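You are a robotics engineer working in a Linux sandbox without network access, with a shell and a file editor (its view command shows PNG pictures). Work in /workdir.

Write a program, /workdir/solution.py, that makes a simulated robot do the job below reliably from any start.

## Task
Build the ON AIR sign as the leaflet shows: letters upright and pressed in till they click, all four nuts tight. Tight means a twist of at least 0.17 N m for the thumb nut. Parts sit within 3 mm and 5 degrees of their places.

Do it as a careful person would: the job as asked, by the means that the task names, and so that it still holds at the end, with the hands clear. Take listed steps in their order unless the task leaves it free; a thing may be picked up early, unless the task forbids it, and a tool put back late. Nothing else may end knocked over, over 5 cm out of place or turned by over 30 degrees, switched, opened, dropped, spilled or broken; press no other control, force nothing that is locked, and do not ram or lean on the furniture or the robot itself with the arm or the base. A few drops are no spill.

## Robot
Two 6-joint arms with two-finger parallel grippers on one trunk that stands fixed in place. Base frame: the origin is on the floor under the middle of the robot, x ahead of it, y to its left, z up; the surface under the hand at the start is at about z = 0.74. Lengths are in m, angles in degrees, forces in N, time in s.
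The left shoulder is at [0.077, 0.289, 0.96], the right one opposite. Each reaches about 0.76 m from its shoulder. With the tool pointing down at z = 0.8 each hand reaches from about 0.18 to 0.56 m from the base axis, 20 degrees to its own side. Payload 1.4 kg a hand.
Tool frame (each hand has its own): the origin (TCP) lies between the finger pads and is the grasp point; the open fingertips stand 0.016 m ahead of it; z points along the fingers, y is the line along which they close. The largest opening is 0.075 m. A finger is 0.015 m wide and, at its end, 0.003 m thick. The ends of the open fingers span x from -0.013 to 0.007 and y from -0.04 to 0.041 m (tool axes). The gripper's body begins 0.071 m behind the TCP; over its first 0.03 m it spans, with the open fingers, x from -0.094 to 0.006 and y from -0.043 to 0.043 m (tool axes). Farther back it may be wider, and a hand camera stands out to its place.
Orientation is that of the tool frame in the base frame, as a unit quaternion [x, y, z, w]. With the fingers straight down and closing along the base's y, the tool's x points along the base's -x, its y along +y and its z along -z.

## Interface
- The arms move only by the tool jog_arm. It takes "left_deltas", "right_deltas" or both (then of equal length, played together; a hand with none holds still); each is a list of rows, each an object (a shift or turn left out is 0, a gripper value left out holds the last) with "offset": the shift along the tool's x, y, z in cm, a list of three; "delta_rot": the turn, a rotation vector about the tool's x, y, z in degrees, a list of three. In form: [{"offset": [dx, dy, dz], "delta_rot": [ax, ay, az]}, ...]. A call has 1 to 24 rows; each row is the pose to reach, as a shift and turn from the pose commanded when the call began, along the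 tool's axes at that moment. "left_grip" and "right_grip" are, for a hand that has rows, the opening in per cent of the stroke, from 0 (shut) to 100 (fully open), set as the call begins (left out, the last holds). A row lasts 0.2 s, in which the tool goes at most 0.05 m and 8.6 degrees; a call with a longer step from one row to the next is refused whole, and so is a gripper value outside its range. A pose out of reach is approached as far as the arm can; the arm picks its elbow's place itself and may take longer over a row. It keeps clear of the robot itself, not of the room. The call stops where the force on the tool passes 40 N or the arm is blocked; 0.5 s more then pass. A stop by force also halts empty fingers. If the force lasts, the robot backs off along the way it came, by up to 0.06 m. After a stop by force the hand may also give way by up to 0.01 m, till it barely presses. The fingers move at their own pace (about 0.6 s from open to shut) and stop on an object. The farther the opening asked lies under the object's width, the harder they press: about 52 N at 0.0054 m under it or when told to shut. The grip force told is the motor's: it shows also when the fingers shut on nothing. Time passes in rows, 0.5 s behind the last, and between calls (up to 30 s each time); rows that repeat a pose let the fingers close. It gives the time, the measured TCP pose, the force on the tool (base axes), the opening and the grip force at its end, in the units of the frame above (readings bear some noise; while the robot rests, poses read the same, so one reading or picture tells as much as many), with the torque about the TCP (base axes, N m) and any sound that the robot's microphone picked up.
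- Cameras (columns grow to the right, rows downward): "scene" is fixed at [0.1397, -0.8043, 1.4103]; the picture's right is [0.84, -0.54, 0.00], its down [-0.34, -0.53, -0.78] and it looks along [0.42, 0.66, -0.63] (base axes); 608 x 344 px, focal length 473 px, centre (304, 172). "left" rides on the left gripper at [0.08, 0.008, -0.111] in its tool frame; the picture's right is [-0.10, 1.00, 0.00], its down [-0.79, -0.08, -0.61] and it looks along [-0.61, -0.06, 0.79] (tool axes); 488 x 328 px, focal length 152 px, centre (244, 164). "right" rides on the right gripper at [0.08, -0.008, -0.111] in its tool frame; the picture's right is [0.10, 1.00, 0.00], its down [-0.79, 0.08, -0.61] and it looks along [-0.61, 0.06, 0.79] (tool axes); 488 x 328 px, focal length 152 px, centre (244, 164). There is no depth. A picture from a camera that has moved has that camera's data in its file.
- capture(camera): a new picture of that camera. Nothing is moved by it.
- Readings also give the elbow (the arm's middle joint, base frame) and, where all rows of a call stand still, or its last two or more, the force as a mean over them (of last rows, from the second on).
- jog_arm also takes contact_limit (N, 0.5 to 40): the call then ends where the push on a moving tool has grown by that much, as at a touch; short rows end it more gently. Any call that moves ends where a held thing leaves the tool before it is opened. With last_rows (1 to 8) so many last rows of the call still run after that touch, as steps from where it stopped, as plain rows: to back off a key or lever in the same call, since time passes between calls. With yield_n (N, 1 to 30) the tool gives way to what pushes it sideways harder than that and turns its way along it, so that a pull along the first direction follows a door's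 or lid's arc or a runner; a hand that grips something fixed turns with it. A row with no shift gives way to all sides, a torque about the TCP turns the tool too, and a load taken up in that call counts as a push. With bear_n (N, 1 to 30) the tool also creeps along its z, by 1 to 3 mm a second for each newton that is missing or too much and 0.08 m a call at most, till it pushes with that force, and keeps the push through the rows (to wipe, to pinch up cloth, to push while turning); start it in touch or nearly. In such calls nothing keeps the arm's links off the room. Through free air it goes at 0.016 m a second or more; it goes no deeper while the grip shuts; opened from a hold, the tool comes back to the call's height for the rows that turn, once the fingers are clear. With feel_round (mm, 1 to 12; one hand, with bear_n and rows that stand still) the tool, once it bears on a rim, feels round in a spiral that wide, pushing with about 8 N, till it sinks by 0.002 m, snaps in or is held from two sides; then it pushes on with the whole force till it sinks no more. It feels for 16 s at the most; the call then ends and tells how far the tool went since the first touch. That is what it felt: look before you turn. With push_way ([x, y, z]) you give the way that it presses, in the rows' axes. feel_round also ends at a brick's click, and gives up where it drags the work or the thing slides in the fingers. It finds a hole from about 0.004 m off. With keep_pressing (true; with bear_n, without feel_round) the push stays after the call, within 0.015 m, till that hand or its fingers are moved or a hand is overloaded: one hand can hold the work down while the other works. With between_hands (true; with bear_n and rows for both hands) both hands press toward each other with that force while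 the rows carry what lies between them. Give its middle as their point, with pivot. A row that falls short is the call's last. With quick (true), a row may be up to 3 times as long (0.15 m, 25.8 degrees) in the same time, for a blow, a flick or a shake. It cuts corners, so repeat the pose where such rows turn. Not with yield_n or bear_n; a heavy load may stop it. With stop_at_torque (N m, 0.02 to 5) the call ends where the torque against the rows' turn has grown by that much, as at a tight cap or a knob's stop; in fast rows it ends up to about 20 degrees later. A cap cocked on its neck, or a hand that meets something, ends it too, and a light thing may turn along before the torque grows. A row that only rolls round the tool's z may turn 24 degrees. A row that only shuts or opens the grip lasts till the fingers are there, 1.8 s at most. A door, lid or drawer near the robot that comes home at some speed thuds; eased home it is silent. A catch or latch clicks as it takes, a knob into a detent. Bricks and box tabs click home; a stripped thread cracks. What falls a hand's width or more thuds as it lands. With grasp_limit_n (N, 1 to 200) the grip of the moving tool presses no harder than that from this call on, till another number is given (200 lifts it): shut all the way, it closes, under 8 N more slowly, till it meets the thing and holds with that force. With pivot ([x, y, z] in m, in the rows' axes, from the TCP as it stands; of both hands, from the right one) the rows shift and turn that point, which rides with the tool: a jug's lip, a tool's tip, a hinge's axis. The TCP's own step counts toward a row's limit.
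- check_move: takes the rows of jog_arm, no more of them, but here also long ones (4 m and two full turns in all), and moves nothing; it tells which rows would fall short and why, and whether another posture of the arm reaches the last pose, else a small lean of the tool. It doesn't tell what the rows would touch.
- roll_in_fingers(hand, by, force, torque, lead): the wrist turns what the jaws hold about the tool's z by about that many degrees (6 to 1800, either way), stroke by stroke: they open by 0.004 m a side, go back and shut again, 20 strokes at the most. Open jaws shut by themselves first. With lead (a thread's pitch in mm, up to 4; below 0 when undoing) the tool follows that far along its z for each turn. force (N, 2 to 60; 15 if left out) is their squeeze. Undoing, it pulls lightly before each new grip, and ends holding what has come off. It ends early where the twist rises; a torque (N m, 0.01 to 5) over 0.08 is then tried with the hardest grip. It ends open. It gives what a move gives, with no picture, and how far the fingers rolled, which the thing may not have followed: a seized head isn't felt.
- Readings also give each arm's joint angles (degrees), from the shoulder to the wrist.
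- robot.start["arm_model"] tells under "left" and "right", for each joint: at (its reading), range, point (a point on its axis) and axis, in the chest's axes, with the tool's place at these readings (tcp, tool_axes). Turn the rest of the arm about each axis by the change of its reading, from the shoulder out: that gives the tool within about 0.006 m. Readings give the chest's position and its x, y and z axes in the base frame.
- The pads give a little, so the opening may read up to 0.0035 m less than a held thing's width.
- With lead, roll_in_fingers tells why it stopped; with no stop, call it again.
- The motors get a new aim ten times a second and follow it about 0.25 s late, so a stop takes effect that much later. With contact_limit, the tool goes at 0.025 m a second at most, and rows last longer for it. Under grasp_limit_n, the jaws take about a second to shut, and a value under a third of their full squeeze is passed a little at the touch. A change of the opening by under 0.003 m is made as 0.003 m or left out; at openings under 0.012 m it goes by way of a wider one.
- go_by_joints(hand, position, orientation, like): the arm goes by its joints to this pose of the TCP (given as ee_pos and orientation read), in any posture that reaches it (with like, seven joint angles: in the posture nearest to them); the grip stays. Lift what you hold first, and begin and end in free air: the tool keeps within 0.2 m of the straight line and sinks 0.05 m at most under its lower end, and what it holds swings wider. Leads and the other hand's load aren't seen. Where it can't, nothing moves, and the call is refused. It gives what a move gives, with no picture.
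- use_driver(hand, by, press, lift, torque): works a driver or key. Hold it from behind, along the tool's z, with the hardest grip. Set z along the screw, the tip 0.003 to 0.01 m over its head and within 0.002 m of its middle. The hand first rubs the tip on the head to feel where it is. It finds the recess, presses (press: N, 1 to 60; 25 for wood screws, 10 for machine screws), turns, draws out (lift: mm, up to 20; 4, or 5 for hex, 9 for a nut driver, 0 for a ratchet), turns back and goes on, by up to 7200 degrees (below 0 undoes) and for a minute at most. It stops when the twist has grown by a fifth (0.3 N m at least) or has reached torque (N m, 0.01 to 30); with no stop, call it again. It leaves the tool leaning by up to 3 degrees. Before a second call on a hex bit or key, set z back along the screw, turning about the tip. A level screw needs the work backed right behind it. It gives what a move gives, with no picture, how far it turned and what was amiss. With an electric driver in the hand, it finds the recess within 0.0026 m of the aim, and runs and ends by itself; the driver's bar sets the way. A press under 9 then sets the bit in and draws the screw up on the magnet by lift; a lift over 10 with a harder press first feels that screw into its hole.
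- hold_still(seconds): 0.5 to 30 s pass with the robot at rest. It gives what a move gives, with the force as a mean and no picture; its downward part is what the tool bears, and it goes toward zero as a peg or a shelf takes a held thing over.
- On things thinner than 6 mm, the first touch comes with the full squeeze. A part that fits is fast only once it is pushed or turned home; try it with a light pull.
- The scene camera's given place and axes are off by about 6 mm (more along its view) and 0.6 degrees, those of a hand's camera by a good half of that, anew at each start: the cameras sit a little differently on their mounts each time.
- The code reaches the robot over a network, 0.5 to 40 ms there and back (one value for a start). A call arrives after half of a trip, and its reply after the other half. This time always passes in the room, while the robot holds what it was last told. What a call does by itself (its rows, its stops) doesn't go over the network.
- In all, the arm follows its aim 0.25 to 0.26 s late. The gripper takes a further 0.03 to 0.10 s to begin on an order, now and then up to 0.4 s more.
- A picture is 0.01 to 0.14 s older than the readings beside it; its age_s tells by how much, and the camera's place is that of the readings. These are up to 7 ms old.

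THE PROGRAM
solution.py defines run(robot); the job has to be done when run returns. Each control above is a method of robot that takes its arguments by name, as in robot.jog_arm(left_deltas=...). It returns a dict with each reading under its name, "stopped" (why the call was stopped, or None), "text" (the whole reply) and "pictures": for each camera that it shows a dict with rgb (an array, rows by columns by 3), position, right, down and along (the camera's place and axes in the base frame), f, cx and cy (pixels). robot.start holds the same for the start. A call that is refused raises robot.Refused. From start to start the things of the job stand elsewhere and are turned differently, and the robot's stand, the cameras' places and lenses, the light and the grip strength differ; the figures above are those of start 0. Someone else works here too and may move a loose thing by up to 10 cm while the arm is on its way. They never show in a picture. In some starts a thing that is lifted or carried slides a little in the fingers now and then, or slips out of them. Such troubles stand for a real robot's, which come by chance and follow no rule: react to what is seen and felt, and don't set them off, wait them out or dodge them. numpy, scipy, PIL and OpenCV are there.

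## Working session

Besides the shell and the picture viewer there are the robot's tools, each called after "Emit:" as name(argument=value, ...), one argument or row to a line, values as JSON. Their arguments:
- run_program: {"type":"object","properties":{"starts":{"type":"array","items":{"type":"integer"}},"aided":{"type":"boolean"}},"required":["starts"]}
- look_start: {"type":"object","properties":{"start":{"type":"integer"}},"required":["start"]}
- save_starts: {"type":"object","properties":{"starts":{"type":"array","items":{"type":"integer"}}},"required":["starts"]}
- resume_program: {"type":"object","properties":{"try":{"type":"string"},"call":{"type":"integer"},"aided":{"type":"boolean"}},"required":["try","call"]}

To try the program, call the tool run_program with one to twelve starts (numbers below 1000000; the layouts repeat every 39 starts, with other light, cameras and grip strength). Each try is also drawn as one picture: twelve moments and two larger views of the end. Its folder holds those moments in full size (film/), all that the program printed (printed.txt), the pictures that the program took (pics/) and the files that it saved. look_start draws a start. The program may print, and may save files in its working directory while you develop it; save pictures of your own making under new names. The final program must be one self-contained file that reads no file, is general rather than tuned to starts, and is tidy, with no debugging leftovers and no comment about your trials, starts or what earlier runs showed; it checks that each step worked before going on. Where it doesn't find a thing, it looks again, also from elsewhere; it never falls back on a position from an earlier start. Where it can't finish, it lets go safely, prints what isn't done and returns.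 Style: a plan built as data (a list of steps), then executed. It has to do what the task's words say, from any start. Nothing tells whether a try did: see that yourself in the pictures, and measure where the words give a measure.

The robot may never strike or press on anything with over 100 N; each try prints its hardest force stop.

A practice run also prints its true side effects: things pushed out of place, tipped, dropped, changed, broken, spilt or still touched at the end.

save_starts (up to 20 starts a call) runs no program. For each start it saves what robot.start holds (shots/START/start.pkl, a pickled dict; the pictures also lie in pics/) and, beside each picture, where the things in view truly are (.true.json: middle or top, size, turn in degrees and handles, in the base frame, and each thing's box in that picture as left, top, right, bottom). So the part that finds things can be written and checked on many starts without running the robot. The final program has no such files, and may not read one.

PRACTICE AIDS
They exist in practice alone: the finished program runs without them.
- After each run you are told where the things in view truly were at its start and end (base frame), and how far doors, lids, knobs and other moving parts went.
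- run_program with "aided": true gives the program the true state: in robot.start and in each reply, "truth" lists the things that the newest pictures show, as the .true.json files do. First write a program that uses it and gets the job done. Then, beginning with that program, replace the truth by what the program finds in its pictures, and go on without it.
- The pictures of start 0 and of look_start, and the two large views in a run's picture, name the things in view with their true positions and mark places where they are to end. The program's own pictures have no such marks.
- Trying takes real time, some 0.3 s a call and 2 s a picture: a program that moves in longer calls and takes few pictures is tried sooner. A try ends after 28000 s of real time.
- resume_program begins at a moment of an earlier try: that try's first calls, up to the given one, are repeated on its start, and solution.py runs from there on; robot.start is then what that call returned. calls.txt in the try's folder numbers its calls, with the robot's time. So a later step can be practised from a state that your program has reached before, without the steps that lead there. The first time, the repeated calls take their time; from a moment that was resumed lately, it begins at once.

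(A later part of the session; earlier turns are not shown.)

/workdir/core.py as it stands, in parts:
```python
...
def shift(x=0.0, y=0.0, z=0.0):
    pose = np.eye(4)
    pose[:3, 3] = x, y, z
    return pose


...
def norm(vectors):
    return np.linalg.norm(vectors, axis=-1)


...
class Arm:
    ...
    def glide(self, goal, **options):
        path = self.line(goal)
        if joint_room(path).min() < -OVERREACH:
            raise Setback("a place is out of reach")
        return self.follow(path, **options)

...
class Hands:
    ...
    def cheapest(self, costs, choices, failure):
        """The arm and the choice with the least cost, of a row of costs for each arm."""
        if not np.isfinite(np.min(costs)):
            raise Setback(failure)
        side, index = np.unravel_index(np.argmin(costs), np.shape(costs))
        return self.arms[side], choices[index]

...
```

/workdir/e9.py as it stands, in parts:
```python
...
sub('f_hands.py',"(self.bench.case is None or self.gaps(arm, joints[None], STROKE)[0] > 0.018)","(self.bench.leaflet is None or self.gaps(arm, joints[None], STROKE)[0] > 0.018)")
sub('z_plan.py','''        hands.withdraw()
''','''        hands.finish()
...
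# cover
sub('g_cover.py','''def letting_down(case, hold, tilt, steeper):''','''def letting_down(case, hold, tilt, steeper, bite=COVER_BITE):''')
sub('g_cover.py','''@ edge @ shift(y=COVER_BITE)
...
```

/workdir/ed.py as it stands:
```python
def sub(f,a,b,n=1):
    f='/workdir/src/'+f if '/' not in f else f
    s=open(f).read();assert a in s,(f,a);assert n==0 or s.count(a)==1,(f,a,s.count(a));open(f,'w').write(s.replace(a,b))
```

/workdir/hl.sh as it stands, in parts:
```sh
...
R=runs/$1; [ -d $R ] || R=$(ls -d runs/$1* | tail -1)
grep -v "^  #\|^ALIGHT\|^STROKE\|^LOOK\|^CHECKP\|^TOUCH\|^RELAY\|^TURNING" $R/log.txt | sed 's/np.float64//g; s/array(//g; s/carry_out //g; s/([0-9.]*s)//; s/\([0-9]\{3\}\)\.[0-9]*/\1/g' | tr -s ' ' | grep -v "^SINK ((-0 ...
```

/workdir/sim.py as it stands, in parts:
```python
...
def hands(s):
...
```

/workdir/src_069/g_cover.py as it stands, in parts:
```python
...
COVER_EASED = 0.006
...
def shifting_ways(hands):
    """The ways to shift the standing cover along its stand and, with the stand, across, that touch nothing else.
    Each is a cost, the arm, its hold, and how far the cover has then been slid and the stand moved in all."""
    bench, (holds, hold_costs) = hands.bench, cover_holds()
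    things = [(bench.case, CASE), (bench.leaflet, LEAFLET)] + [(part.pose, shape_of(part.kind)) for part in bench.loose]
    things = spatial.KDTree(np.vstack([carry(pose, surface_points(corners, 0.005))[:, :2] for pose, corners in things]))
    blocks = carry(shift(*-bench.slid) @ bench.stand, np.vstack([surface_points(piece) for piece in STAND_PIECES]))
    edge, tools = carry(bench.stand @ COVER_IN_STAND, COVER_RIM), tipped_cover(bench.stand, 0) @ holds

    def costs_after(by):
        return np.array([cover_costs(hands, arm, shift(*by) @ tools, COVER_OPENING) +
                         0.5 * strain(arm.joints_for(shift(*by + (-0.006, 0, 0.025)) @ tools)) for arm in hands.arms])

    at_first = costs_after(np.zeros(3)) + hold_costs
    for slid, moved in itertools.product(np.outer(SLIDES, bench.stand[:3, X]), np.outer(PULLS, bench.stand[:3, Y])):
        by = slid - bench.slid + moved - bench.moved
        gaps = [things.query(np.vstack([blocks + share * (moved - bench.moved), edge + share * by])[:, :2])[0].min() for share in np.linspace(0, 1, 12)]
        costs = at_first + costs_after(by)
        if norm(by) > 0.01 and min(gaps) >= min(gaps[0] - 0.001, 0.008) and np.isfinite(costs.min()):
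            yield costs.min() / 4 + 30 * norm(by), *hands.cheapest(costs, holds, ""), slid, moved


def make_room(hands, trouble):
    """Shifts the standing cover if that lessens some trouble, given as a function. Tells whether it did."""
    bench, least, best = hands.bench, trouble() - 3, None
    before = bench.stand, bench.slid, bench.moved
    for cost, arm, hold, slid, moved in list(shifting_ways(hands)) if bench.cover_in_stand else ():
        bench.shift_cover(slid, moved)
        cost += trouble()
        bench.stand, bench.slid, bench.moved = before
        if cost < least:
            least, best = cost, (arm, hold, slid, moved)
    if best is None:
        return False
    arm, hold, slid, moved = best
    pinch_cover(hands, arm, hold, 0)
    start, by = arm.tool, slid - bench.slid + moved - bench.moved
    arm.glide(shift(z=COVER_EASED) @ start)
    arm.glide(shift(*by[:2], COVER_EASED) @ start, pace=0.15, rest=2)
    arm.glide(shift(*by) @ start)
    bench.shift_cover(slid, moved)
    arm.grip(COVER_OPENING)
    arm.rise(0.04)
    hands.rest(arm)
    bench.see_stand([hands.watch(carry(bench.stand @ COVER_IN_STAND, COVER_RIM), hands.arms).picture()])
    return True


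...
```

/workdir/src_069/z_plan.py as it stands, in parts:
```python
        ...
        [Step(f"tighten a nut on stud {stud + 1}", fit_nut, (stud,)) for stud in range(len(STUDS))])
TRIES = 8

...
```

```bash
cd /workdir && cat > e1.py <<'EOF'
from ed import sub
sub('g_cover.py','''        by = slid - bench.slid + moved - bench.moved
        gaps = [things.query(np.vstack([blocks + share * (moved - bench.moved), edge + share * by])[:, :2])[0].min() for share in np.linspace(0, 1, 12)]
        costs = at_first + costs_after(by)
        if norm(by) > 0.01 and min(gaps) >= min(gaps[0] - 0.001, 0.008) and np.isfinite(costs.min()):
            yield costs.min() / 4 + 30 * norm(by), *hands.cheapest(costs, holds, ""), slid, moved
''','''        pull, by = moved - bench.moved, moved - bench.moved + slid - bench.slid
        swept = [np.vstack([blocks, edge]) + way for way in np.linspace(0, pull, 4)] + [edge + way for way in np.linspace(pull, by, 12)]
        gaps, costs = [things.query(points[:, :2])[0].min() for points in swept], at_first + costs_after(by)
        if norm(by) > 0.01 and min(gaps) >= min(gaps[0] - 0.001, 0.008) and np.isfinite(costs.min()):
            yield costs.min() / 4 + 30 * norm(by), *hands.cheapest(costs, holds, ""), slid, moved
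''')
sub('g_cover.py','''    start, by = arm.tool, slid - bench.slid + moved - bench.moved
    arm.glide(shift(z=COVER_EASED) @ start)
    arm.glide(shift(*by[:2], COVER_EASED) @ start, pace=0.15, rest=2)
    arm.glide(shift(*by) @ start)
''','''    start, pull, by = arm.tool, moved - bench.moved, moved - bench.moved + slid - bench.slid
    for way in (np.zeros(3), pull, by):
        arm.glide(shift(*way[:2], COVER_EASED) @ start, pace=0.15, rest=2)
    arm.glide(shift(*by) @ start)
''')
sub('g_cover.py','"""The ways to shift the standing cover along its stand and, with the stand, across, that touch nothing else.','"""The ways to pull the standing cover across with its stand and then slide it along, that touch nothing else.')
sub('z_plan.py','TRIES = 8','TRIES = 12')
EOF
python3 e1.py && python3 build.py dev.py xc.py xr.py && cp -r src src_070
```

```text
import ok
```

Emit:
run_program(
  starts=[78,79,80,81,82,83,84,85,86,87,88,89],
  aided=false,
)

```text
start 78: the program ran to its end; ended at 4334 s after 2407 calls; force stops 0; side effects: none; picture: runs/070_start78/film.png
truly, at the start (base frame, m): sign case middle [0.511, -0.101, 0.768], turned -88.0 degrees; spacer sleeve middle [0.364, -0.353, 0.75], turned 102.0 degrees; spacer sleeve middle [0.409, -0.346, 0.75], turned -139.0 degrees; spacer sleeve middle [0.518, -0.337, 0.75], turned -12.0 degrees; spacer sleeve middle [0.35, -0.247, 0.75], turned 31.0 degrees; clear cover middle [0.622, -0.069, 0.802], turned -88.0 degrees; red letter tile middle [0.377, 0.009, 0.749], turned 132.0 degrees; orange letter tile middle [0.377, 0.287, 0.749], turned -61.0 degrees; yellow letter tile middle [0.49, 0.328, 0.749], turned -103.0 degrees; green letter tile middle [0.607, 0.181, 0.749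], turned -35.0 degrees; blue letter tile middle [0.397, 0.144, 0.749], turned 21.0 degrees; thumb nut middle [0.5, -0.423, 0.747], turned 72.0 degrees; thumb nut middle [0.384, -0.153, 0.747], turned 109.0 degrees; thumb nut middle [0.744, -0.182, 0.747], turned 35.0 degrees; thumb nut middle [0.572, -0.496, 0.747], turned -41.0 degrees; cover stand middle [0.622, -0.069, 0.752], turned -88.0 degrees
truly, at the end (base frame, m): sign case middle [0.494, -0.109, 0.768], turned -84.0 degrees; spacer sleeve middle [0.475, -0.273, 0.771], turned -143.0 degrees; spacer sleeve middle [0.441, 0.048, 0.771], turned 22.0 degrees; spacer sleeve middle [0.513, 0.055, 0.771], turned 28.0 degrees; clear cover middle [0.494, -0.108, 0.783], turned -84.0 degrees; red letter tile middle [0.482, 0.006, 0.766], turned 96.0 degrees; orange letter tile middle [0.487, -0.046, 0.766], turned -84.0 degrees; yellow letter tile middle [0.495, -0.121, 0.766], turned -84.0 degrees; green letter tile middle [0.5, -0.173, 0.766], turned -84.0 degrees; blue letter tile middle [0.506, -0.225, 0.766], turned -84.0 degrees; thumb nut middle [0.441, 0.048, 0.793], turned 122.0 degrees; thumb nut middle [0.512, 0.056, 0.793], turned 120.0 degrees; thumb nut middle [0.73, -0.17, 0.752], turned 38.0 degrees; thumb nut middle [0.547, -0.266, 0.793], turned -30.0 degrees
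Setback (press in the letter I): the I is not where it was
Setback (lay the cover over the studs): the cover does not drop over the studs
Setback (lay the cover over the studs): the cover does not drop over the studs
Setback (lay the cover over the studs): the cover does not drop over the studs
Setback (lay the cover over the studs): the cover does not drop over the studs
Setback (lay the cover over the studs): the cover does not drop over the studs
Setback (tighten a nut on stud 2): the fingers do not come round the nut
Setback (tighten a nut on stud 3): the fingers do not come round the nut
Setback (tighten a nut on stud 4): no nut is to be seen
Setback (tighten a nut on stud 4): the fallen nut cannot be taken
Setback (tighten a nut on stud 4): the fallen nut cannot be taken
Setback (tighten a nut on stud 4): there is no place to look from
Setback (tighten a nut on stud 4): the fallen nut cannot be taken
Setback (tighten a nut on stud 4): the fallen nut cannot be taken
Setback (tighten a nut on stud 4): the fallen nut cannot be taken
Setback (tighten a nut on stud 4): the fallen nut cannot be taken
Setback (tighten a nut on stud 4): the fallen nut cannot be taken
Setback (tighten a nut on stud 4): the nut is not in the fingers
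Setback (tighten a nut on stud 4): the nut is not in the fingers
Setback (tighten a nut on stud 4): the nut is not in the fingers
Not done: tighten a nut on stud 4

start 79: the program ran to its end; ended at 864 s after 493 calls; force stops 0; side effects: none; picture: runs/070_start79/film.png
truly, at the start (base frame, m): sign case middle [0.38, 0.078, 0.768], turned 91.0 degrees; spacer sleeve middle [0.544, -0.006, 0.75], turned -109.0 degrees; spacer sleeve middle [0.39, -0.141, 0.75], turned -105.0 degrees; spacer sleeve middle [0.685, -0.145, 0.75], turned -55.0 degrees; spacer sleeve middle [0.239, -0.2, 0.75], turned -16.0 degrees; clear cover middle [0.495, 0.132, 0.802], turned -86.0 degrees; red letter tile middle [0.364, 0.366, 0.749], turned 157.0 degrees; orange letter tile middle [0.475, 0.523, 0.749], turned 161.0 degrees; yellow letter tile middle [0.269, 0.441, 0.749], turned -160.0 degrees; green letter tile middle [0.6, 0.241, 0.749], turned 173.0 degrees; blue letter tile middle [0.58, 0.34, 0.749], turned 37.0 degrees; thumb nut middle [0.55, -0.052, 0.747], turned -68.0 degrees; thumb nut middle [0.296, -0.331, 0.747], turned -96.0 degrees; thumb nut middle [0.496, -0.161, 0.747], turned -159.0 degrees; thumb nut middle [0.389, -0.2, 0.747], turned -60.0 degrees; cover stand middle [0.495, 0.132, 0.752], turned -86.0 degrees
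truly, at the end (base frame, m): sign case middle [0.38, 0.078, 0.768], turned 91.0 degrees; spacer sleeve middle [0.412, 0.241, 0.771], turned 55.0 degrees; spacer sleeve middle [0.349, -0.085, 0.771], turned -97.0 degrees; spacer sleeve middle [0.34, 0.239, 0.771], turned 42.0 degrees; spacer sleeve middle [0.419, -0.083, 0.771], turned -1.0 degrees; clear cover middle [0.536, 0.08, 0.758], turned -90.0 degrees; red letter tile middle [0.383, -0.038, 0.766], turned 92.0 degrees; orange letter tile middle [0.382, 0.014, 0.766], turned 92.0 degrees; yellow letter tile middle [0.38, 0.09, 0.766], turned 91.0 degrees; green letter tile middle [0.379, 0.142, 0.766], turned 91.0 degrees; blue letter tile middle [0.377, 0.194, 0.766], turned 91.0 degrees; thumb nut middle [0.6, -0.051, 0.747], turned -68.0 degrees; thumb nut middle [0.296, -0.331, 0.747], turned -96.0 degrees; thumb nut middle [0.496, -0.161, 0.747], turned -159.0 degrees; thumb nut middle [0.389, -0.2, 0.747], turned -60.0 degrees; cover stand middle [0.475, 0.134, 0.752], turned -87.0 degrees
Setback (lay the cover over the studs): the arm was stopped on its way
Setback (lay the cover over the studs): the arm was stopped on its way down
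Setback (lay the cover over the studs): the arm was stopped on its way
Setback (lay the cover over the studs): the arm was stopped on its way
Setback (lay the cover over the studs): the arm was stopped on its way
Setback (lay the cover over the studs): the arm was stopped on its way
Setback (lay the cover over the studs): the arm was stopped on its way down
Setback (lay the cover over the studs): the arm was stopped on its way
Setback (lay the cover over the studs): the arm was stopped on its way down
Setback (lay the cover over the studs): the arm was stopped on its way down
Setback (lay the cover over the studs): the arm was stopped on its way
Setback (lay the cover over the studs): the arm was stopped on its way
Not done: lay the cover over the studs; tighten a nut on stud 1; tighten a nut on stud 2; tighten a nut on stud 3; tighten a nut on stud 4

start 80: the program ran to its end; ended at 2390 s after 1327 calls; force stops 0; side effects: none; picture: runs/070_start80/film.png
truly, at the start (base frame, m): sign case middle [0.357, -0.099, 0.768], turned -91.0 degrees; spacer sleeve middle [0.252, 0.036, 0.75], turned 129.0 degrees; spacer sleeve middle [0.264, -0.202, 0.75], turned 138.0 degrees; spacer sleeve middle [0.193, -0.105, 0.75], turned 35.0 degrees; spacer sleeve middle [0.379, -0.425, 0.75], turned 100.0 degrees; clear cover middle [0.462, -0.104, 0.802], turned -88.0 degrees; red letter tile middle [0.44, 0.135, 0.749], turned 80.0 degrees; orange letter tile middle [0.27, 0.259, 0.749], turned 10.0 degrees; yellow letter tile middle [0.455, 0.251, 0.749], turned -43.0 degrees; green letter tile middle [0.343, 0.355, 0.749], turned -18.0 degrees; blue letter tile middle [0.241, 0.161, 0.749], turned -20.0 degrees; thumb nut middle [0.365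, -0.369, 0.747], turned 90.0 degrees; thumb nut middle [0.442, -0.441, 0.747], turned -174.0 degrees; thumb nut middle [0.531, 0.001, 0.747], turned -157.0 degrees; thumb nut middle [0.298, -0.387, 0.747], turned 173.0 degrees; cover stand middle [0.462, -0.104, 0.752], turned -88.0 degrees
truly, at the end (base frame, m): sign case middle [0.351, -0.097, 0.768], turned -90.0 degrees; spacer sleeve middle [0.386, 0.065, 0.771], turned 95.0 degrees; spacer sleeve middle [0.387, -0.258, 0.771], turned 171.0 degrees; spacer sleeve middle [0.316, -0.259, 0.771], turned 23.0 degrees; spacer sleeve middle [0.316, 0.066, 0.771], turned -155.0 degrees; clear cover middle [0.35, -0.096, 0.783], turned -90.0 degrees; red letter tile middle [0.351, 0.019, 0.766], turned -90.0 degrees; orange letter tile middle [0.351, -0.033, 0.766], turned -90.0 degrees; yellow letter tile middle [0.351, -0.109, 0.766], turned -90.0 degrees; green letter tile middle [0.351, -0.161, 0.766], turned -89.0 degrees; blue letter tile middle [0.351, -0.213, 0.766], turned -89.0 degrees; thumb nut middle [0.387, 0.065, 0.793], turned 60.0 degrees; thumb nut middle [0.315, 0.065, 0.793], turned -155.0 degrees; thumb nut middle [0.315, -0.259, 0.793], turned 166.0 degrees; thumb nut middle [0.387, -0.259, 0.793], turned 87.0 degrees; cover stand middle [0.462, -0.104, 0.752], turned -87.0 degrees
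Setback (lay the cover over the studs): the arm was stopped on its way
Setback (tighten a nut on stud 1): the fingers do not come round the nut
Setback (tighten a nut on stud 2): the nut does not go onto its place
Setback (tighten a nut on stud 2): the fingers do not come round the nut
The sign is built.

start 81: the program ran to its end; ended at 1934 s after 1023 calls; force stops 0; side effects: none; picture: runs/070_start81/film.png
truly, at the start (base frame, m): sign case middle [0.423, -0.025, 0.768], turned -91.0 degrees; spacer sleeve middle [0.233, -0.291, 0.75], turned -80.0 degrees; spacer sleeve middle [0.261, 0.003, 0.75], turned -177.0 degrees; spacer sleeve middle [0.286, -0.18, 0.75], turned 30.0 degrees; spacer sleeve middle [0.468, -0.377, 0.75], turned -15.0 degrees; clear cover middle [0.525, 0.0, 0.802], turned -90.0 degrees; red letter tile middle [0.35, 0.224, 0.749], turned -48.0 degrees; orange letter tile middle [0.583, 0.276, 0.749], turned 84.0 degrees; yellow letter tile middle [0.369, 0.372, 0.749], turned -163.0 degrees; green letter tile middle [0.314, 0.05, 0.749], turned -165.0 degrees; blue letter tile middle [0.302, 0.137, 0.749], turned 29.0 degrees; thumb nut middle [0.595, 0.055, 0.747], turned -147.0 degrees; thumb nut middle [0.317, -0.021, 0.747], turned 33.0 degrees; thumb nut middle [0.377, -0.357, 0.747], turned -171.0 degrees; thumb nut middle [0.51, -0.27, 0.747], turned 73.0 degrees; cover stand middle [0.525, 0.0, 0.752], turned -90.0 degrees
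truly, at the end (base frame, m): sign case middle [0.423, -0.025, 0.768], turned -91.0 degrees; spacer sleeve middle [0.384, -0.185, 0.771], turned -143.0 degrees; spacer sleeve middle [0.463, 0.136, 0.771], turned 154.0 degrees; spacer sleeve middle [0.392, 0.138, 0.771], turned -51.0 degrees; spacer sleeve middle [0.454, -0.188, 0.771], turned 84.0 degrees; clear cover middle [0.424, -0.024, 0.783], turned -92.0 degrees; red letter tile middle [0.426, 0.091, 0.766], turned -91.0 degrees; orange letter tile middle [0.425, 0.039, 0.766], turned -91.0 degrees; yellow letter tile middle [0.423, -0.037, 0.766], turned -91.0 degrees; green letter tile middle [0.422, -0.089, 0.766], turned -91.0 degrees; blue letter tile middle [0.42, -0.141, 0.766], turned -92.0 degrees; thumb nut middle [0.383, -0.186, 0.793], turned 150.0 degrees; thumb nut middle [0.464, 0.136, 0.793], turned 89.0 degrees; thumb nut middle [0.392, 0.138, 0.793], turned 126.0 degrees; thumb nut middle [0.455, -0.188, 0.793], turned 66.0 degrees
The sign is built.

start 82: the program ran to its end; ended at 2175 s after 1135 calls; force stops 0; side effects: none; picture: runs/070_start82/film.png
truly, at the start (base frame, m): sign case middle [0.37, 0.048, 0.768], turned -90.0 degrees; spacer sleeve middle [0.569, -0.164, 0.75], turned -127.0 degrees; spacer sleeve middle [0.24, -0.082, 0.75], turned -135.0 degrees; spacer sleeve middle [0.554, -0.11, 0.75], turned 138.0 degrees; spacer sleeve middle [0.489, -0.334, 0.75], turned -36.0 degrees; clear cover middle [0.481, 0.023, 0.802], turned -88.0 degrees; red letter tile middle [0.284, 0.444, 0.749], turned 63.0 degrees; orange letter tile middle [0.226, 0.134, 0.749], turned -59.0 degrees; yellow letter tile middle [0.584, 0.132, 0.749],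 turned 50.0 degrees; green letter tile middle [0.401, 0.443, 0.749], turned -87.0 degrees; blue letter tile middle [0.274, 0.284, 0.749], turned 135.0 degrees; thumb nut middle [0.466, -0.208, 0.747], turned -131.0 degrees; thumb nut middle [0.609, -0.119, 0.747], turned -109.0 degrees; thumb nut middle [0.302, -0.238, 0.747], turned 102.0 degrees; thumb nut middle [0.388, -0.248, 0.747], turned 20.0 degrees; cover stand middle [0.481, 0.023, 0.752], turned -88.0 degrees
truly, at the end (base frame, m): sign case middle [0.371, 0.048, 0.768], turned -90.0 degrees; spacer sleeve middle [0.336, -0.114, 0.771], turned -19.0 degrees; spacer sleeve middle [0.406, 0.21, 0.771], turned -159.0 degrees; spacer sleeve middle [0.335, 0.21, 0.771], turned -27.0 degrees; spacer sleeve middle [0.408, -0.113, 0.771], turned 58.0 degrees; clear cover middle [0.371, 0.049, 0.783], turned -90.0 degrees; red letter tile middle [0.37, 0.164, 0.766], turned -90.0 degrees; orange letter tile middle [0.37, 0.112, 0.766], turned -90.0 degrees; yellow letter tile middle [0.371, 0.036, 0.766], turned -90.0 degrees; green letter tile middle [0.371, -0.016, 0.766], turned 91.0 degrees; blue letter tile middle [0.371, -0.068, 0.766], turned -90.0 degrees; thumb nut middle [0.334, 0.21, 0.793], turned -44.0 degrees; thumb nut middle [0.406, 0.21, 0.793], turned -6.0 degrees; thumb nut middle [0.407, -0.114, 0.793], turned 99.0 degrees; thumb nut middle [0.335, -0.114, 0.793], turned 16.0 degrees
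Setback (press in the letter O): the O is not where it was
The sign is built.

start 83: the program ran to its end; ended at 2026 s after 1037 calls; force stops 0; side effects: none; picture: runs/070_start83/film.png
truly, at the start (base frame, m): sign case middle [0.355, -0.085, 0.768], turned -87.0 degrees; spacer sleeve middle [0.185, -0.357, 0.75], turned -55.0 degrees; spacer sleeve middle [0.237, -0.344, 0.75], turned 5.0 degrees; spacer sleeve middle [0.19, -0.13, 0.75], turned 160.0 degrees; spacer sleeve middle [0.556, -0.249, 0.75], turned 165.0 degrees; clear cover middle [0.473, -0.083, 0.802], turned -89.0 degrees; red letter tile middle [0.215, -0.033, 0.749], turned -60.0 degrees; orange letter tile middle [0.536, 0.082, 0.749], turned 179.0 degrees; yellow letter tile middle [0.557, -0.107, 0.749], turned 3.0 degrees; green letter tile middle [0.313, 0.272, 0.749], turned 175.0 degrees; blue letter tile middle [0.22, 0.138, 0.749], turned -139.0 degrees; thumb nut middle [0.346, -0.352, 0.747], turned 165.0 degrees; thumb nut middle [0.369, -0.445, 0.747], turned -30.0 degrees; thumb nut middle [0.298, -0.353, 0.747], turned 9.0 degrees; thumb nut middle [0.48, -0.383, 0.747], turned -158.0 degrees; cover stand middle [0.473, -0.083, 0.752], turned -89.0 degrees
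truly, at the end (base frame, m): sign case middle [0.344, -0.085, 0.768], turned -83.0 degrees; spacer sleeve middle [0.328, -0.25, 0.771], turned -49.0 degrees; spacer sleeve middle [0.288, 0.071, 0.771], turned 153.0 degrees; spacer sleeve middle [0.399, -0.241, 0.771], turned 113.0 degrees; spacer sleeve middle [0.358, 0.08, 0.771], turned -149.0 degrees; clear cover middle [0.343, -0.084, 0.783], turned -83.0 degrees; red letter tile middle [0.329, 0.03, 0.766], turned -83.0 degrees; orange letter tile middle [0.336, -0.021, 0.766], turned 97.0 degrees; yellow letter tile middle [0.345, -0.097, 0.766], turned -82.0 degrees; green letter tile middle [0.352, -0.148, 0.766], turned 97.0 degrees; blue letter tile middle [0.359, -0.2, 0.766], turned -83.0 degrees; thumb nut middle [0.329, -0.25, 0.793], turned 172.0 degrees; thumb nut middle [0.4, -0.241, 0.793], turned -9.0 degrees; thumb nut middle [0.359, 0.081, 0.793], turned -34.0 degrees; thumb nut middle [0.287, 0.071, 0.793], turned -99.0 degrees; cover stand middle [0.472, -0.083, 0.752], turned -89.0 degrees
Setback (press in the letter I): the I is not where it was
Setback (tighten a nut on stud 1): the fingers do not come round the nut
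The sign is built.

start 84: the program ran to its end; ended at 2379 s after 1255 calls; force stops 0; side effects: none; picture: runs/070_start84/film.png
truly, at the start (base frame, m): sign case middle [0.453, -0.069, 0.768], turned 90.0 degrees; spacer sleeve middle [0.545, -0.456, 0.75], turned 99.0 degrees; spacer sleeve middle [0.4, -0.367, 0.75], turned 163.0 degrees; spacer sleeve middle [0.696, -0.186, 0.75], turned -4.0 degrees; spacer sleeve middle [0.583, -0.366, 0.75], turned -130.0 degrees; clear cover middle [0.651, 0.046, 0.802], turned -87.0 degrees; red letter tile middle [0.667, 0.309, 0.749], turned -179.0 degrees; orange letter tile middle [0.447, 0.434, 0.749], turned -59.0 degrees; yellow letter tile middle [0.355, 0.187, 0.749], turned 156.0 degrees; green letter tile middle [0.469, 0.267, 0.749], turned 146.0 degrees; blue letter tile middle [0.358, 0.296, 0.749], turned 66.0 degrees; thumb nut middle [0.541, -0.315, 0.747], turned 63.0 degrees; thumb nut middle [0.447, -0.301, 0.747], turned 137.0 degrees; thumb nut middle [0.59, -0.221, 0.747], turned -22.0 degrees; thumb nut middle [0.701, -0.134, 0.747], turned -140.0 degrees; cover stand middle [0.651, 0.046, 0.752], turned -87.0 degrees
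truly, at the end (base frame, m): sign case middle [0.452, -0.068, 0.768], turned 90.0 degrees; spacer sleeve middle [0.489, -0.23, 0.771], turned 36.0 degrees; spacer sleeve middle [0.417, -0.231, 0.771], turned 173.0 degrees; spacer sleeve middle [0.487, 0.094, 0.771], turned -7.0 degrees; spacer sleeve middle [0.416, 0.094, 0.771], turned -100.0 degrees; clear cover middle [0.452, -0.067, 0.783], turned -90.0 degrees; red letter tile middle [0.453, -0.184, 0.766], turned 91.0 degrees; orange letter tile middle [0.453, -0.132, 0.766], turned -90.0 degrees; yellow letter tile middle [0.452, -0.056, 0.766], turned 90.0 degrees; green letter tile middle [0.452, -0.004, 0.766], turned 91.0 degrees; blue letter tile middle [0.452, 0.048, 0.766], turned 90.0 degrees; thumb nut middle [0.489, -0.23, 0.793], turned 68.0 degrees; thumb nut middle [0.417, -0.23, 0.793], turned 136.0 degrees; thumb nut middle [0.416, 0.094, 0.793], turned -10.0 degrees; thumb nut middle [0.488, 0.094, 0.793], turned -83.0 degrees
Setback (press in the letter I): the arm was stopped on its way
Setback (put a sleeve on stud 1): the sleeve is not in the fingers
Setback (lay the cover over the studs): the cover has been moved
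Setback (tighten a nut on stud 2): the arm was stopped on its way
The sign is built.

start 85: the program ran to its end; ended at 1975 s after 1044 calls; force stops 0; side effects: none; picture: runs/070_start85/film.png
truly, at the start (base frame, m): sign case middle [0.44, 0.043, 0.768], turned -90.0 degrees; spacer sleeve middle [0.486, -0.289, 0.75], turned 101.0 degrees; spacer sleeve middle [0.33, -0.009, 0.75], turned 38.0 degrees; spacer sleeve middle [0.285, -0.011, 0.75], turned 138.0 degrees; spacer sleeve middle [0.484, -0.211, 0.75], turned 142.0 degrees; clear cover middle [0.571, 0.011, 0.802], turned -86.0 degrees; red letter tile middle [0.38, 0.374, 0.749], turned 121.0 degrees; orange letter tile middle [0.308, 0.266, 0.749], turned -38.0 degrees; yellow letter tile middle [0.702, 0.243, 0.749], turned -28.0 degrees; green letter tile middle [0.328, 0.123, 0.749], turned -117.0 degrees; blue letter tile middle [0.519, 0.276, 0.749], turned 150.0 degrees; thumb nut middle [0.584, -0.381, 0.747], turned 166.0 degrees; thumb nut middle [0.275, -0.088, 0.747], turned -159.0 degrees; thumb nut middle [0.288, -0.255, 0.747], turned 27.0 degrees; thumb nut middle [0.371, -0.166, 0.747], turned -174.0 degrees; cover stand middle [0.571, 0.011, 0.752], turned -86.0 degrees
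truly, at the end (base frame, m): sign case middle [0.44, 0.044, 0.768], turned -90.0 degrees; spacer sleeve middle [0.474, -0.119, 0.771], turned 175.0 degrees; spacer sleeve middle [0.405, 0.205, 0.771], turned 98.0 degrees; spacer sleeve middle [0.477, 0.205, 0.771], turned 125.0 degrees; spacer sleeve middle [0.404, -0.119, 0.771], turned 159.0 degrees; clear cover middle [0.441, 0.043, 0.783], turned -90.0 degrees; red letter tile middle [0.44, 0.16, 0.766], turned 90.0 degrees; orange letter tile middle [0.44, 0.108, 0.766], turned -90.0 degrees; yellow letter tile middle [0.44, 0.032, 0.766], turned -90.0 degrees; green letter tile middle [0.44, -0.02, 0.766], turned -90.0 degrees; blue letter tile middle [0.439, -0.072, 0.766], turned -90.0 degrees; thumb nut middle [0.475, -0.119, 0.793], turned -62.0 degrees; thumb nut middle [0.477, 0.205, 0.793], turned -135.0 degrees; thumb nut middle [0.405, 0.206, 0.793], turned 121.0 degrees; thumb nut middle [0.403, -0.118, 0.793], turned -96.0 degrees
The sign is built.

start 86: the program ran to its end; ended at 2444 s after 1314 calls; force stops 0; side effects: none; picture: runs/070_start86/film.png
truly, at the start (base frame, m): sign case middle [0.401, -0.079, 0.768], turned -90.0 degrees; spacer sleeve middle [0.51, -0.416, 0.75], turned -167.0 degrees; spacer sleeve middle [0.409, -0.298, 0.75], turned -166.0 degrees; spacer sleeve middle [0.584, -0.259, 0.75], turned 115.0 degrees; spacer sleeve middle [0.226, -0.041, 0.75], turned -143.0 degrees; clear cover middle [0.514, 0.013, 0.802], turned -86.0 degrees; red letter tile middle [0.558, 0.289, 0.749], turned 123.0 degrees; orange letter tile middle [0.341, 0.268, 0.749], turned -107.0 degrees; yellow letter tile middle [0.286, 0.015, 0.749], turned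 87.0 degrees; green letter tile middle [0.592, 0.044, 0.749], turned 5.0 degrees; blue letter tile middle [0.422, 0.182, 0.749], turned 25.0 degrees; thumb nut middle [0.198, -0.112, 0.747], turned -124.0 degrees; thumb nut middle [0.327, -0.429, 0.747], turned -82.0 degrees; thumb nut middle [0.264, -0.262, 0.747], turned 53.0 degrees; thumb nut middle [0.278, -0.063, 0.747], turned 168.0 degrees; cover stand middle [0.514, 0.013, 0.752], turned -86.0 degrees
truly, at the end (base frame, m): sign case middle [0.39, -0.078, 0.768], turned -87.0 degrees; spacer sleeve middle [0.436, -0.237, 0.771], turned -154.0 degrees; spacer sleeve middle [0.344, 0.081, 0.771], turned -172.0 degrees; spacer sleeve middle [0.363, -0.242, 0.771], turned -121.0 degrees; spacer sleeve middle [0.415, 0.086, 0.771], turned 85.0 degrees; clear cover middle [0.39, -0.077, 0.783], turned -87.0 degrees; red letter tile middle [0.383, 0.038, 0.766], turned 93.0 degrees; orange letter tile middle [0.386, -0.014, 0.766], turned 93.0 degrees; yellow letter tile middle [0.39, -0.09, 0.766], turned -87.0 degrees; green letter tile middle [0.393, -0.142, 0.766], turned -86.0 degrees; blue letter tile middle [0.397, -0.194, 0.766], turned -86.0 degrees; thumb nut middle [0.363, -0.242, 0.793], turned -175.0 degrees; thumb nut middle [0.344, 0.081, 0.793], turned -96.0 degrees; thumb nut middle [0.435, -0.238, 0.793], turned -10.0 degrees; thumb nut middle [0.416, 0.086, 0.793], turned -168.0 degrees
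Setback (press in the letter O): the O does not go onto its place
Setback (lay the cover over the studs): the cover is not where it was
Setback (tighten a nut on stud 2): the fingers do not come round the nut
The sign is built.

start 87: the program ran to its end; ended at 2139 s after 1130 calls; force stops 0; side effects: none; picture: runs/070_start87/film.png
truly, at the start (base frame, m): sign case middle [0.426, -0.118, 0.768], turned -90.0 degrees; spacer sleeve middle [0.497, -0.473, 0.75], turned -176.0 degrees; spacer sleeve middle [0.308, -0.23, 0.75], turned 129.0 degrees; spacer sleeve middle [0.44, -0.391, 0.75], turned -98.0 degrees; spacer sleeve middle [0.325, -0.355, 0.75], turned -9.0 degrees; clear cover middle [0.581, -0.168, 0.802], turned -91.0 degrees; red letter tile middle [0.587, 0.172, 0.749], turned -142.0 degrees; orange letter tile middle [0.36, 0.124, 0.749], turned 126.0 degrees; yellow letter tile middle [0.307, -0.023, 0.749], turned 65.0 degrees; green letter tile middle [0.337, 0.268, 0.749], turned -148.0 degrees; blue letter tile middle [0.498, 0.135, 0.749], turned 103.0 degrees; thumb nut middle [0.371, -0.477, 0.747], turned -56.0 degrees; thumb nut middle [0.637, -0.362, 0.747], turned -43.0 degrees; thumb nut middle [0.294, -0.404, 0.747], turned 103.0 degrees; thumb nut middle [0.461, -0.586, 0.747], turned 154.0 degrees; cover stand middle [0.581, -0.168, 0.752], turned -91.0 degrees
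truly, at the end (base frame, m): sign case middle [0.421, -0.117, 0.768], turned -89.0 degrees; spacer sleeve middle [0.39, -0.28, 0.771], turned -99.0 degrees; spacer sleeve middle [0.453, 0.046, 0.771], turned 39.0 degrees; spacer sleeve middle [0.382, 0.045, 0.771], turned -94.0 degrees; spacer sleeve middle [0.461, -0.278, 0.771], turned 8.0 degrees; clear cover middle [0.422, -0.117, 0.783], turned -89.0 degrees; red letter tile middle [0.418, -0.001, 0.766], turned -89.0 degrees; orange letter tile middle [0.419, -0.053, 0.766], turned -89.0 degrees; yellow letter tile middle [0.421, -0.129, 0.766], turned -89.0 degrees; green letter tile middle [0.422, -0.181, 0.766], turned -89.0 degrees; blue letter tile middle [0.424, -0.233, 0.766], turned -89.0 degrees; thumb nut middle [0.453, 0.046, 0.793], turned -112.0 degrees; thumb nut middle [0.389, -0.28, 0.793], turned -58.0 degrees; thumb nut middle [0.381, 0.044, 0.793], turned 85.0 degrees; thumb nut middle [0.461, -0.278, 0.793], turned -95.0 degrees; cover stand middle [0.57, -0.174, 0.752], turned -90.0 degrees
Setback (press in the letter R): the R is not where it was
Setback (tighten a nut on stud 2): the fingers do not come round the nut
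The sign is built.

start 88: the program ran to its end; ended at 2344 s after 1250 calls; force stops 0; side effects: none; picture: runs/070_start88/film.png
truly, at the start (base frame, m): sign case middle [0.461, 0.003, 0.768], turned -90.0 degrees; spacer sleeve middle [0.27, -0.216, 0.75], turned 38.0 degrees; spacer sleeve middle [0.307, -0.101, 0.75], turned 123.0 degrees; spacer sleeve middle [0.419, -0.367, 0.75], turned -140.0 degrees; spacer sleeve middle [0.329, -0.211, 0.75], turned -134.0 degrees; clear cover middle [0.565, 0.013, 0.802], turned -87.0 degrees; red letter tile middle [0.307, 0.221, 0.749], turned 64.0 degrees; orange letter tile middle [0.298, 0.357, 0.749], turned -18.0 degrees; yellow letter tile middle [0.785, 0.125, 0.749], turned 101.0 degrees; green letter tile middle [0.323, -0.002, 0.749], turned 140.0 degrees; blue letter tile middle [0.376, 0.449, 0.749], turned 40.0 degrees; thumb nut middle [0.63, -0.114, 0.747], turned -2.0 degrees; thumb nut middle [0.318, -0.266, 0.747], turned 125.0 degrees; thumb nut middle [0.513, -0.425, 0.747], turned -43.0 degrees; thumb nut middle [0.453, -0.268, 0.747], turned 10.0 degrees; cover stand middle [0.565, 0.013, 0.752], turned -87.0 degrees
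truly, at the end (base frame, m): sign case middle [0.46, 0.004, 0.768], turned -90.0 degrees; spacer sleeve middle [0.423, 0.165, 0.771], turned 21.0 degrees; spacer sleeve middle [0.495, 0.165, 0.771], turned -22.0 degrees; spacer sleeve middle [0.424, -0.159, 0.771], turned -98.0 degrees; spacer sleeve middle [0.496, -0.158, 0.771], turned -56.0 degrees; clear cover middle [0.461, 0.004, 0.783], turned -90.0 degrees; red letter tile middle [0.46, 0.12, 0.766], turned -90.0 degrees; orange letter tile middle [0.46, 0.068, 0.766], turned -90.0 degrees; yellow letter tile middle [0.46, -0.008, 0.766], turned -90.0 degrees; green letter tile middle [0.46, -0.06, 0.766], turned -89.0 degrees; blue letter tile middle [0.46, -0.112, 0.766], turned -90.0 degrees; thumb nut middle [0.495, 0.166, 0.793], turned 70.0 degrees; thumb nut middle [0.496, -0.158, 0.793], turned 113.0 degrees; thumb nut middle [0.424, -0.158, 0.793], turned -29.0 degrees; thumb nut middle [0.423, 0.166, 0.793], turned 82.0 degrees
Setback (press in the letter A): the A is not where it was
Setback (put a sleeve on stud 1): the sleeve is not where it was
The sign is built.

start 89: the program ran to its end; ended at 2061 s after 1028 calls; force stops 0; side effects: none; picture: runs/070_start89/film.png
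truly, at the start (base frame, m): sign case middle [0.358, -0.096, 0.768], turned -107.0 degrees; spacer sleeve middle [0.588, -0.212, 0.75], turned 150.0 degrees; spacer sleeve middle [0.497, -0.354, 0.75], turned 122.0 degrees; spacer sleeve middle [0.303, -0.323, 0.75], turned 73.0 degrees; spacer sleeve middle [0.521, -0.26, 0.75], turned -157.0 degrees; clear cover middle [0.516, -0.047, 0.802], turned -94.0 degrees; red letter tile middle [0.364, 0.386, 0.749], turned 4.0 degrees; orange letter tile middle [0.343, 0.298, 0.749], turned 170.0 degrees; yellow letter tile middle [0.387, 0.176, 0.749], turned 52.0 degrees; green letter tile middle [0.621, 0.231, 0.749], turned 121.0 degrees; blue letter tile middle [0.476, 0.216, 0.749], turned -131.0 degrees; thumb nut middle [0.355, -0.373, 0.747], turned 34.0 degrees; thumb nut middle [0.342, -0.436, 0.747], turned 105.0 degrees; thumb nut middle [0.59, -0.357, 0.747], turned 95.0 degrees; thumb nut middle [0.506, -0.306, 0.747], turned 124.0 degrees; cover stand middle [0.516, -0.047, 0.752], turned -94.0 degrees
truly, at the end (base frame, m): sign case middle [0.358, -0.096, 0.768], turned -107.0 degrees; spacer sleeve middle [0.277, -0.24, 0.771], turned -72.0 degrees; spacer sleeve middle [0.371, 0.07, 0.771], turned 104.0 degrees; spacer sleeve middle [0.44, 0.048, 0.771], turned -144.0 degrees; spacer sleeve middle [0.346, -0.261, 0.771], turned -145.0 degrees; clear cover middle [0.358, -0.097, 0.783], turned -107.0 degrees; red letter tile middle [0.392, 0.015, 0.766], turned -107.0 degrees; orange letter tile middle [0.377, -0.034, 0.766], turned 73.0 degrees; yellow letter tile middle [0.355, -0.107, 0.766], turned -107.0 degrees; green letter tile middle [0.34, -0.157, 0.766], turned 74.0 degrees;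 blue letter tile middle [0.324, -0.207, 0.766], turned -107.0 degrees; thumb nut middle [0.44, 0.049, 0.793], turned -180.0 degrees; thumb nut middle [0.346, -0.261, 0.793], turned 129.0 degrees; thumb nut middle [0.277, -0.24, 0.793], turned 90.0 degrees; thumb nut middle [0.371, 0.07, 0.793], turned -122.0 degrees
Setback (press in the letter I): the I is not where it was
The sign is built.
```

```bash
cd /workdir; R=runs/070_start79; n=$(grep -n "=====STEP 10" $R/log.txt | cut -d: -f1); tail -n +$n $R/log.txt | sed 's/np.float64//g; s/array(//g' | tr -s ' ' | cut -c1-200 | head -90
```

```text
=====STEP 10 lay the cover over the studs cpu 69 real 800 sim 686.0
CHECKPOINT s10 424
COVERWAY left [ 20. -46.34 0. 20.53 -116.4 -116.4 ] 4
 #425 689.4 jog_ l n=11 [471.7 149.7 882.9] F [0.2, 0.8, -0.1] w 0.0227 T -0.04 
 #426 690.3 jog_ l n=1 {'grasp_limit_n': 200, 'left_grip': 48.0} [470.6 150.1 880.6] F [-1.45, 1.39, 0.06] w 0.0359 T -0.01 
 #427 693.8 jog_ r n=14 [472.1 -99.4 860.9] F [-3.17, -1.31, -0.58] w 0.0359 T 0.03 
 #428 capture 78
 #429 697.2 jog_ r n=14 [ 267.9 -428.2 926.4] F [0.88, -0.4, 0.26] w 0.0359 T -0.04 
 #430 699.1 jog_ l n=7 [472.5 148.8 843.7] F [-0.1, 0.0, 0.3] w 0.0359 T -0.03 
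 #431 700.6 jog_ l n=5 {'grasp_limit_n': 200, 'left_grip': 0.0} [469.9 148.9 844.2] F [3.13, -1.87, 0.07] w 0.0046 T -0.04 
 #432 702.2 jog_ l n=5 [467.3 148.2 872. ] F [3.1, -2.3, -3.1] w 0.0046 T -0.01 
 #433 706.4 jog_ l n=18 [335. 62. 838.8] F [-0.1, 0.3, -1.3] w 0.0046 T 0.01 
 #434 711.0 jog_ r n=22 [384.7 124.9 907.3] F [-1.1, -2.6, -0.8] w 0.0359 T 0.05 right hand out of reach, approached as far as the arm can: row 20 (row 20: the arm would meet the other arm; short by 0
SETBACK the arm was stopped on its way < carry_out fit_cover_on_studs lay_cover watch go
CHECKPOINT r434 434
 #435 715.8 jog_ r n=21 [ 266.9 -424. 927.1] F [0.71, -0.28, -0.13] w 0.0359 T -0.02 
 #436 716.9 jog_ l n=3 [335.5 60.7 844.4] F [-0.4, -0.6, -3.1] w 0.0046 T -0.01 
RECOVERED [('nut', [559, -47], 9), ('nut', [402, -195], 10), ('nut', [506, -159], 9), ('nut', [307, -332], 3)]
 #437 718.2 jog_ l n=4 [340.5 59.2 845.3] F [-0.31, 0.06, -1.59] w 0.0046 T 0.0 
 #438 723.0 jog_ r n=21 [386.6 126.3 906.9] F [-2.31, -3.5, -1.13] w 0.0359 T 0.02 
 #439 capture 79
COVER right [ -2.41 -0.65 95.64 1.08 -31.65 176.58] holes z [36.58 61.58 41.02 66.02] TRUE cover case []
 #440 724.3 jog_ l n=3 [340.9 60.3 845.6] F [0.3, 1.3, -0.5] w 0.0046 T -0.04 
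 #441 725.8 jog_ l n=7 [342.2 57.9 840.1] F [-0.5, 0.3, -1.3] w 0.0046 T 0.04 left hand out of reach, approached as far as the arm can: row 5 (row 5: the arm would meet the other arm; short by 0.007 m
SETBACK the arm was stopped on its way down < fit_cover_on_studs lay_cover g alight go
CHECKPOINT r441 441
 #442 730.5 jog_ r n=21 [ 266. -421.2 926.7] F [1.19, -0.49, 0.25] w 0.0359 T -0.02 
 #443 731.7 jog_ l n=3 [341.5 59.4 842.4] F [0.5, -0.5, -1.9] w 0.0046 T -0.01 
RECOVERED [('nut', [559, -47], 9), ('nut', [402, -195], 10), ('nut', [506, -159], 9), ('nut', [307, -332], 3)]
 #444 733.0 jog_ l n=4 [342.5 60.3 842.9] F [-0.14, 1.35, -1.67] w 0.0046 T 0.05 
 #445 737.5 jog_ r n=21 [388.5 123.5 903. ] F [-3.1, -6.5, -1.1] w 0.0359 T 0.04 right hand out of reach, approached as far as the arm can: row 19 (row 19: the arm would meet the other arm; short by 0
SETBACK the arm was stopped on its way < carry_out fit_cover_on_studs lay_cover watch go
CHECKPOINT r445 445
 #446 742.3 jog_ r n=21 [ 268. -422.7 928.6] F [1.25, -0.49, 0.46] w 0.0359 T -0.02 
 #447 743.4 jog_ l n=3 [343.2 59.7 844.6] F [0.3, -1.1, -4.3] w 0.0046 T -0.02 
RECOVERED [('nut', [559, -47], 9), ('nut', [402, -195], 10), ('nut', [506, -159], 9), ('nut', [307, -332], 3)]
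 #448 744.8 jog_ l n=4 [341.9 64.5 842. ] F [-0.28, 0.33, -1.26] w 0.0046 T 0.02 
 #449 749.2 jog_ r n=21 [391.2 122.8 910. ] F [-1.9, -3.9, -0.3] w 0.0359 T 0.02 right hand out of reach, approached as far as the arm can: row 19 (row 19: the arm would meet the other arm; short by 0
SETBACK the arm was stopped on its way < carry_out fit_cover_on_studs lay_cover watch go
CHECKPOINT r449 449
 #450 753.9 jog_ r n=21 [ 262.3 -423.8 926.6] F [1.06, -0.72, 0.15] w 0.0359 T 0.0 
 #451 755.1 jog_ l n=3 [342.7 62.2 844.1] F [0.1, -0.5, -3.4] w 0.0046 T 0.01 
RECOVERED [('nut', [559, -47], 9), ('nut', [402, -195], 10), ('nut', [506, -159], 9), ('nut', [307, -332], 3)]
 #452 756.4 jog_ l n=4 [341.7 62. 843. ] F [0.0, 1.08, -1.55] w 0.0046 T 0.01 
 #453 761.0 jog_ r n=22 [390.5 123.4 907.7] F [1.9, 2.2, 0.4] w 0.0359 T 0.01 right hand out of reach, approached as far as the arm can: row 20 (row 20: the arm would meet the other arm; short by 0.01
SETBACK the arm was stopped on its way < carry_out fit_cover_on_studs lay_cover watch go
CHECKPOINT r453 453
 #454 765.8 jog_ r n=21 [ 267.4 -425.1 929.2] F [1.81, -0.75, 0.44] w 0.0359 T 0.01 
 #455 767.1 jog_ l n=3 [342.6 62.4 844.4] F [-0.3, -1.4, -2.8] w 0.0046 T 0.02 
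RECOVERED [('nut', [559, -47], 9), ('nut', [402, -195], 10), ('nut', [506, -159], 9), ('nut', [307, -332], 3)]
 #456 768.4 jog_ l n=4 [342. 63.4 842.3] F [-0.18, 0.46, -1.67] w 0.0046 T -0.02 
 #457 772.8 jog_ r n=21 [387.6 123.6 905. ] F [-2.4, -4.1, -1.2] w 0.0359 T 0.01 right hand out of reach, approached as far as the arm can: row 19 (row 19: the arm would meet the other arm; short by 0
SETBACK the arm was stopped on its way < carry_out fit_cover_on_studs lay_cover watch go
CHECKPOINT r457 457
 #458 777.6 jog_ r n=21 [ 268.9 -421.3 929.5] F [0.41, -0.18, 0.02] w 0.0359 T 0.0 
 #459 778.7 jog_ l n=3 [342.3 63.2 845.6] F [-0.3, -0.7, -3.2] w 0.0046 T 0.02 
RECOVERED [('nut', [559, -47], 9), ('nut', [402, -195], 10), ('nut', [506, -159], 9), ('nut', [307, -332], 3)]
 #460 780.0 jog_ l n=4 [344.6 57.9 843.7] F [-0.13, 0.22, -1.67] w 0.0046 T -0.01 
 #461 784.8 jog_ r n=21 [387.9 125.4 908.7] F [-1.81, -3.3, -0.47] w 0.0359 T 0.01 
 #462 capture 80
COVER right [ -2.78 -4.67 94.34 2.06 -30.38 177.28] holes z [34.28 58.25 41.71 65.68] TRUE cover case []
 #463 785.9 jog_ l n=3 [344.4 58.1 844.2] F [-1.1, -0.3, -1.5] w 0.0046 T 0.0 left hand out of reach, approached as far as the arm can: row 2 (row 2: the arm would meet the other arm; short by 0.006 m
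SETBACK the arm was stopped on its way down < fit_cover_on_studs lay_cover g alight go
CHECKPOINT r463 463
 #464 790.6 jog_ r n=21 [ 264.7 -425.9 926.3] F [1.07, -0.2, 0.17] w 0.0359 T -0.02 
 #465 791.7 jog_ l n=3 [343.7 59.1 844.8] F [0.1, 0.2, -2.1] w 0.0046 T 0.02 
RECOVERED [('nut', [559, -47], 9), ('nut', [402, -195], 10), ('nut', [506, -159], 9), ('nut', [307, -332], 3)]
 #466 793.1 jog_ l n=4 [342.8 60.1 839.2] F [0.24, 0.85, -1.19] w 0.0046 T 0.0 
 #467 797.7 jog_ r n=22 [390.9 124.2 906.5] F [-2.1, -4.7, -1.3] w 0.0359 T -0.02 right hand out of reach, approached as far as the arm can: row 20 (row 20: the arm would meet the other arm; short by 
SETBACK the arm was stopped on its way < carry_out fit_cover_on_studs lay_cover watch go
CHECKPOINT r467 467
 #468 802.4 jog_ r n=21 [ 267.9 -426.1 926.7] F [1.33, -0.49, 0.45] w 0.0359 T 0.01 
 #469 803.6 jog_ l n=3 [344.1 57.4 845.9] F [-0.1, -0.8, -3.8] w 0.0046 T -0.01 
RECOVERED [('nut', [559, -47], 9), ('nut', [402, -195], 10), ('nut', [506, -159], 9), ('nut', [307, -332], 3)]
 #470 804.9 jog_ l n=4 [341.6 62.4 842. ] F [0.02, -1.44, -3.2] w 0.0046 T -0.02 
 #471 809.9 jog_ r n=22 [386.8 131.8 909.4] F [-0.58, -0.52, -0.08] w 0.0359 T -0.01 
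 #472 capture 81
COVER right [ 2.34 -2.16 92.77 0.43 31.46 -177.05] holes z [36.88 61.68 35.17 59.97] TRUE cover case []
 #473 810.7 jog_ l n=3 [341.6 62.5 842.3] F [-0.1, -2.0, -2.5] w 0.0046 T -0.04 left hand out of reach, approached as far as the arm can: row 1 (row 1: the arm would meet the other arm; short by 0.005
SETBACK the arm was stopped on its way down < fit_cover_on_studs lay_cover g alight go
CHECKPOINT r473 473
 #474 815.5 jog_ r n=21 [ 263.5 -425.3 924.6] F [1.49, -0.45, 0.26] w 0.0359 T -0.02 
 #475 816.6 jog_ l n=3 [341.7 61.5 848.8] F [0.6, 1.7, -2.7] w 0.0046 T 0.02 
RECOVERED [('nut', [559, -47], 9), ('nut', [402, -195], 10), ('nut', [506, -159], 9), ('nut', [307, -332], 3)]
 #476 818.0 jog_ l n=4 [345.8 56.7 844.5] F [-0.41, -0.06, -1.12] w 0.0046 T -0.02 
 #477 822.7 jog_ r n=21 [389.6 126.2 909.1] F [-1.44, -1.81, 0.16] w 0.0359 T 0.03 
 #478 capture 82
COVER right [ -4.91 -5.81 94.77 1.99 -30.07 176.78] holes z [34.65 58.44 42.38 66.17] TRUE cover case []
 #479 823.8 jog_ l n=3 [342.9 61.3 842.2] F [0.1, 1.4, -1.8] w 0.0046 T -0.03 left hand out of reach, approached as far as the arm can: row 2 (row 2: the arm would meet the other arm; short by 0.005 m
SETBACK the arm was stopped on its way down < fit_cover_on_studs lay_cover g alight go
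```

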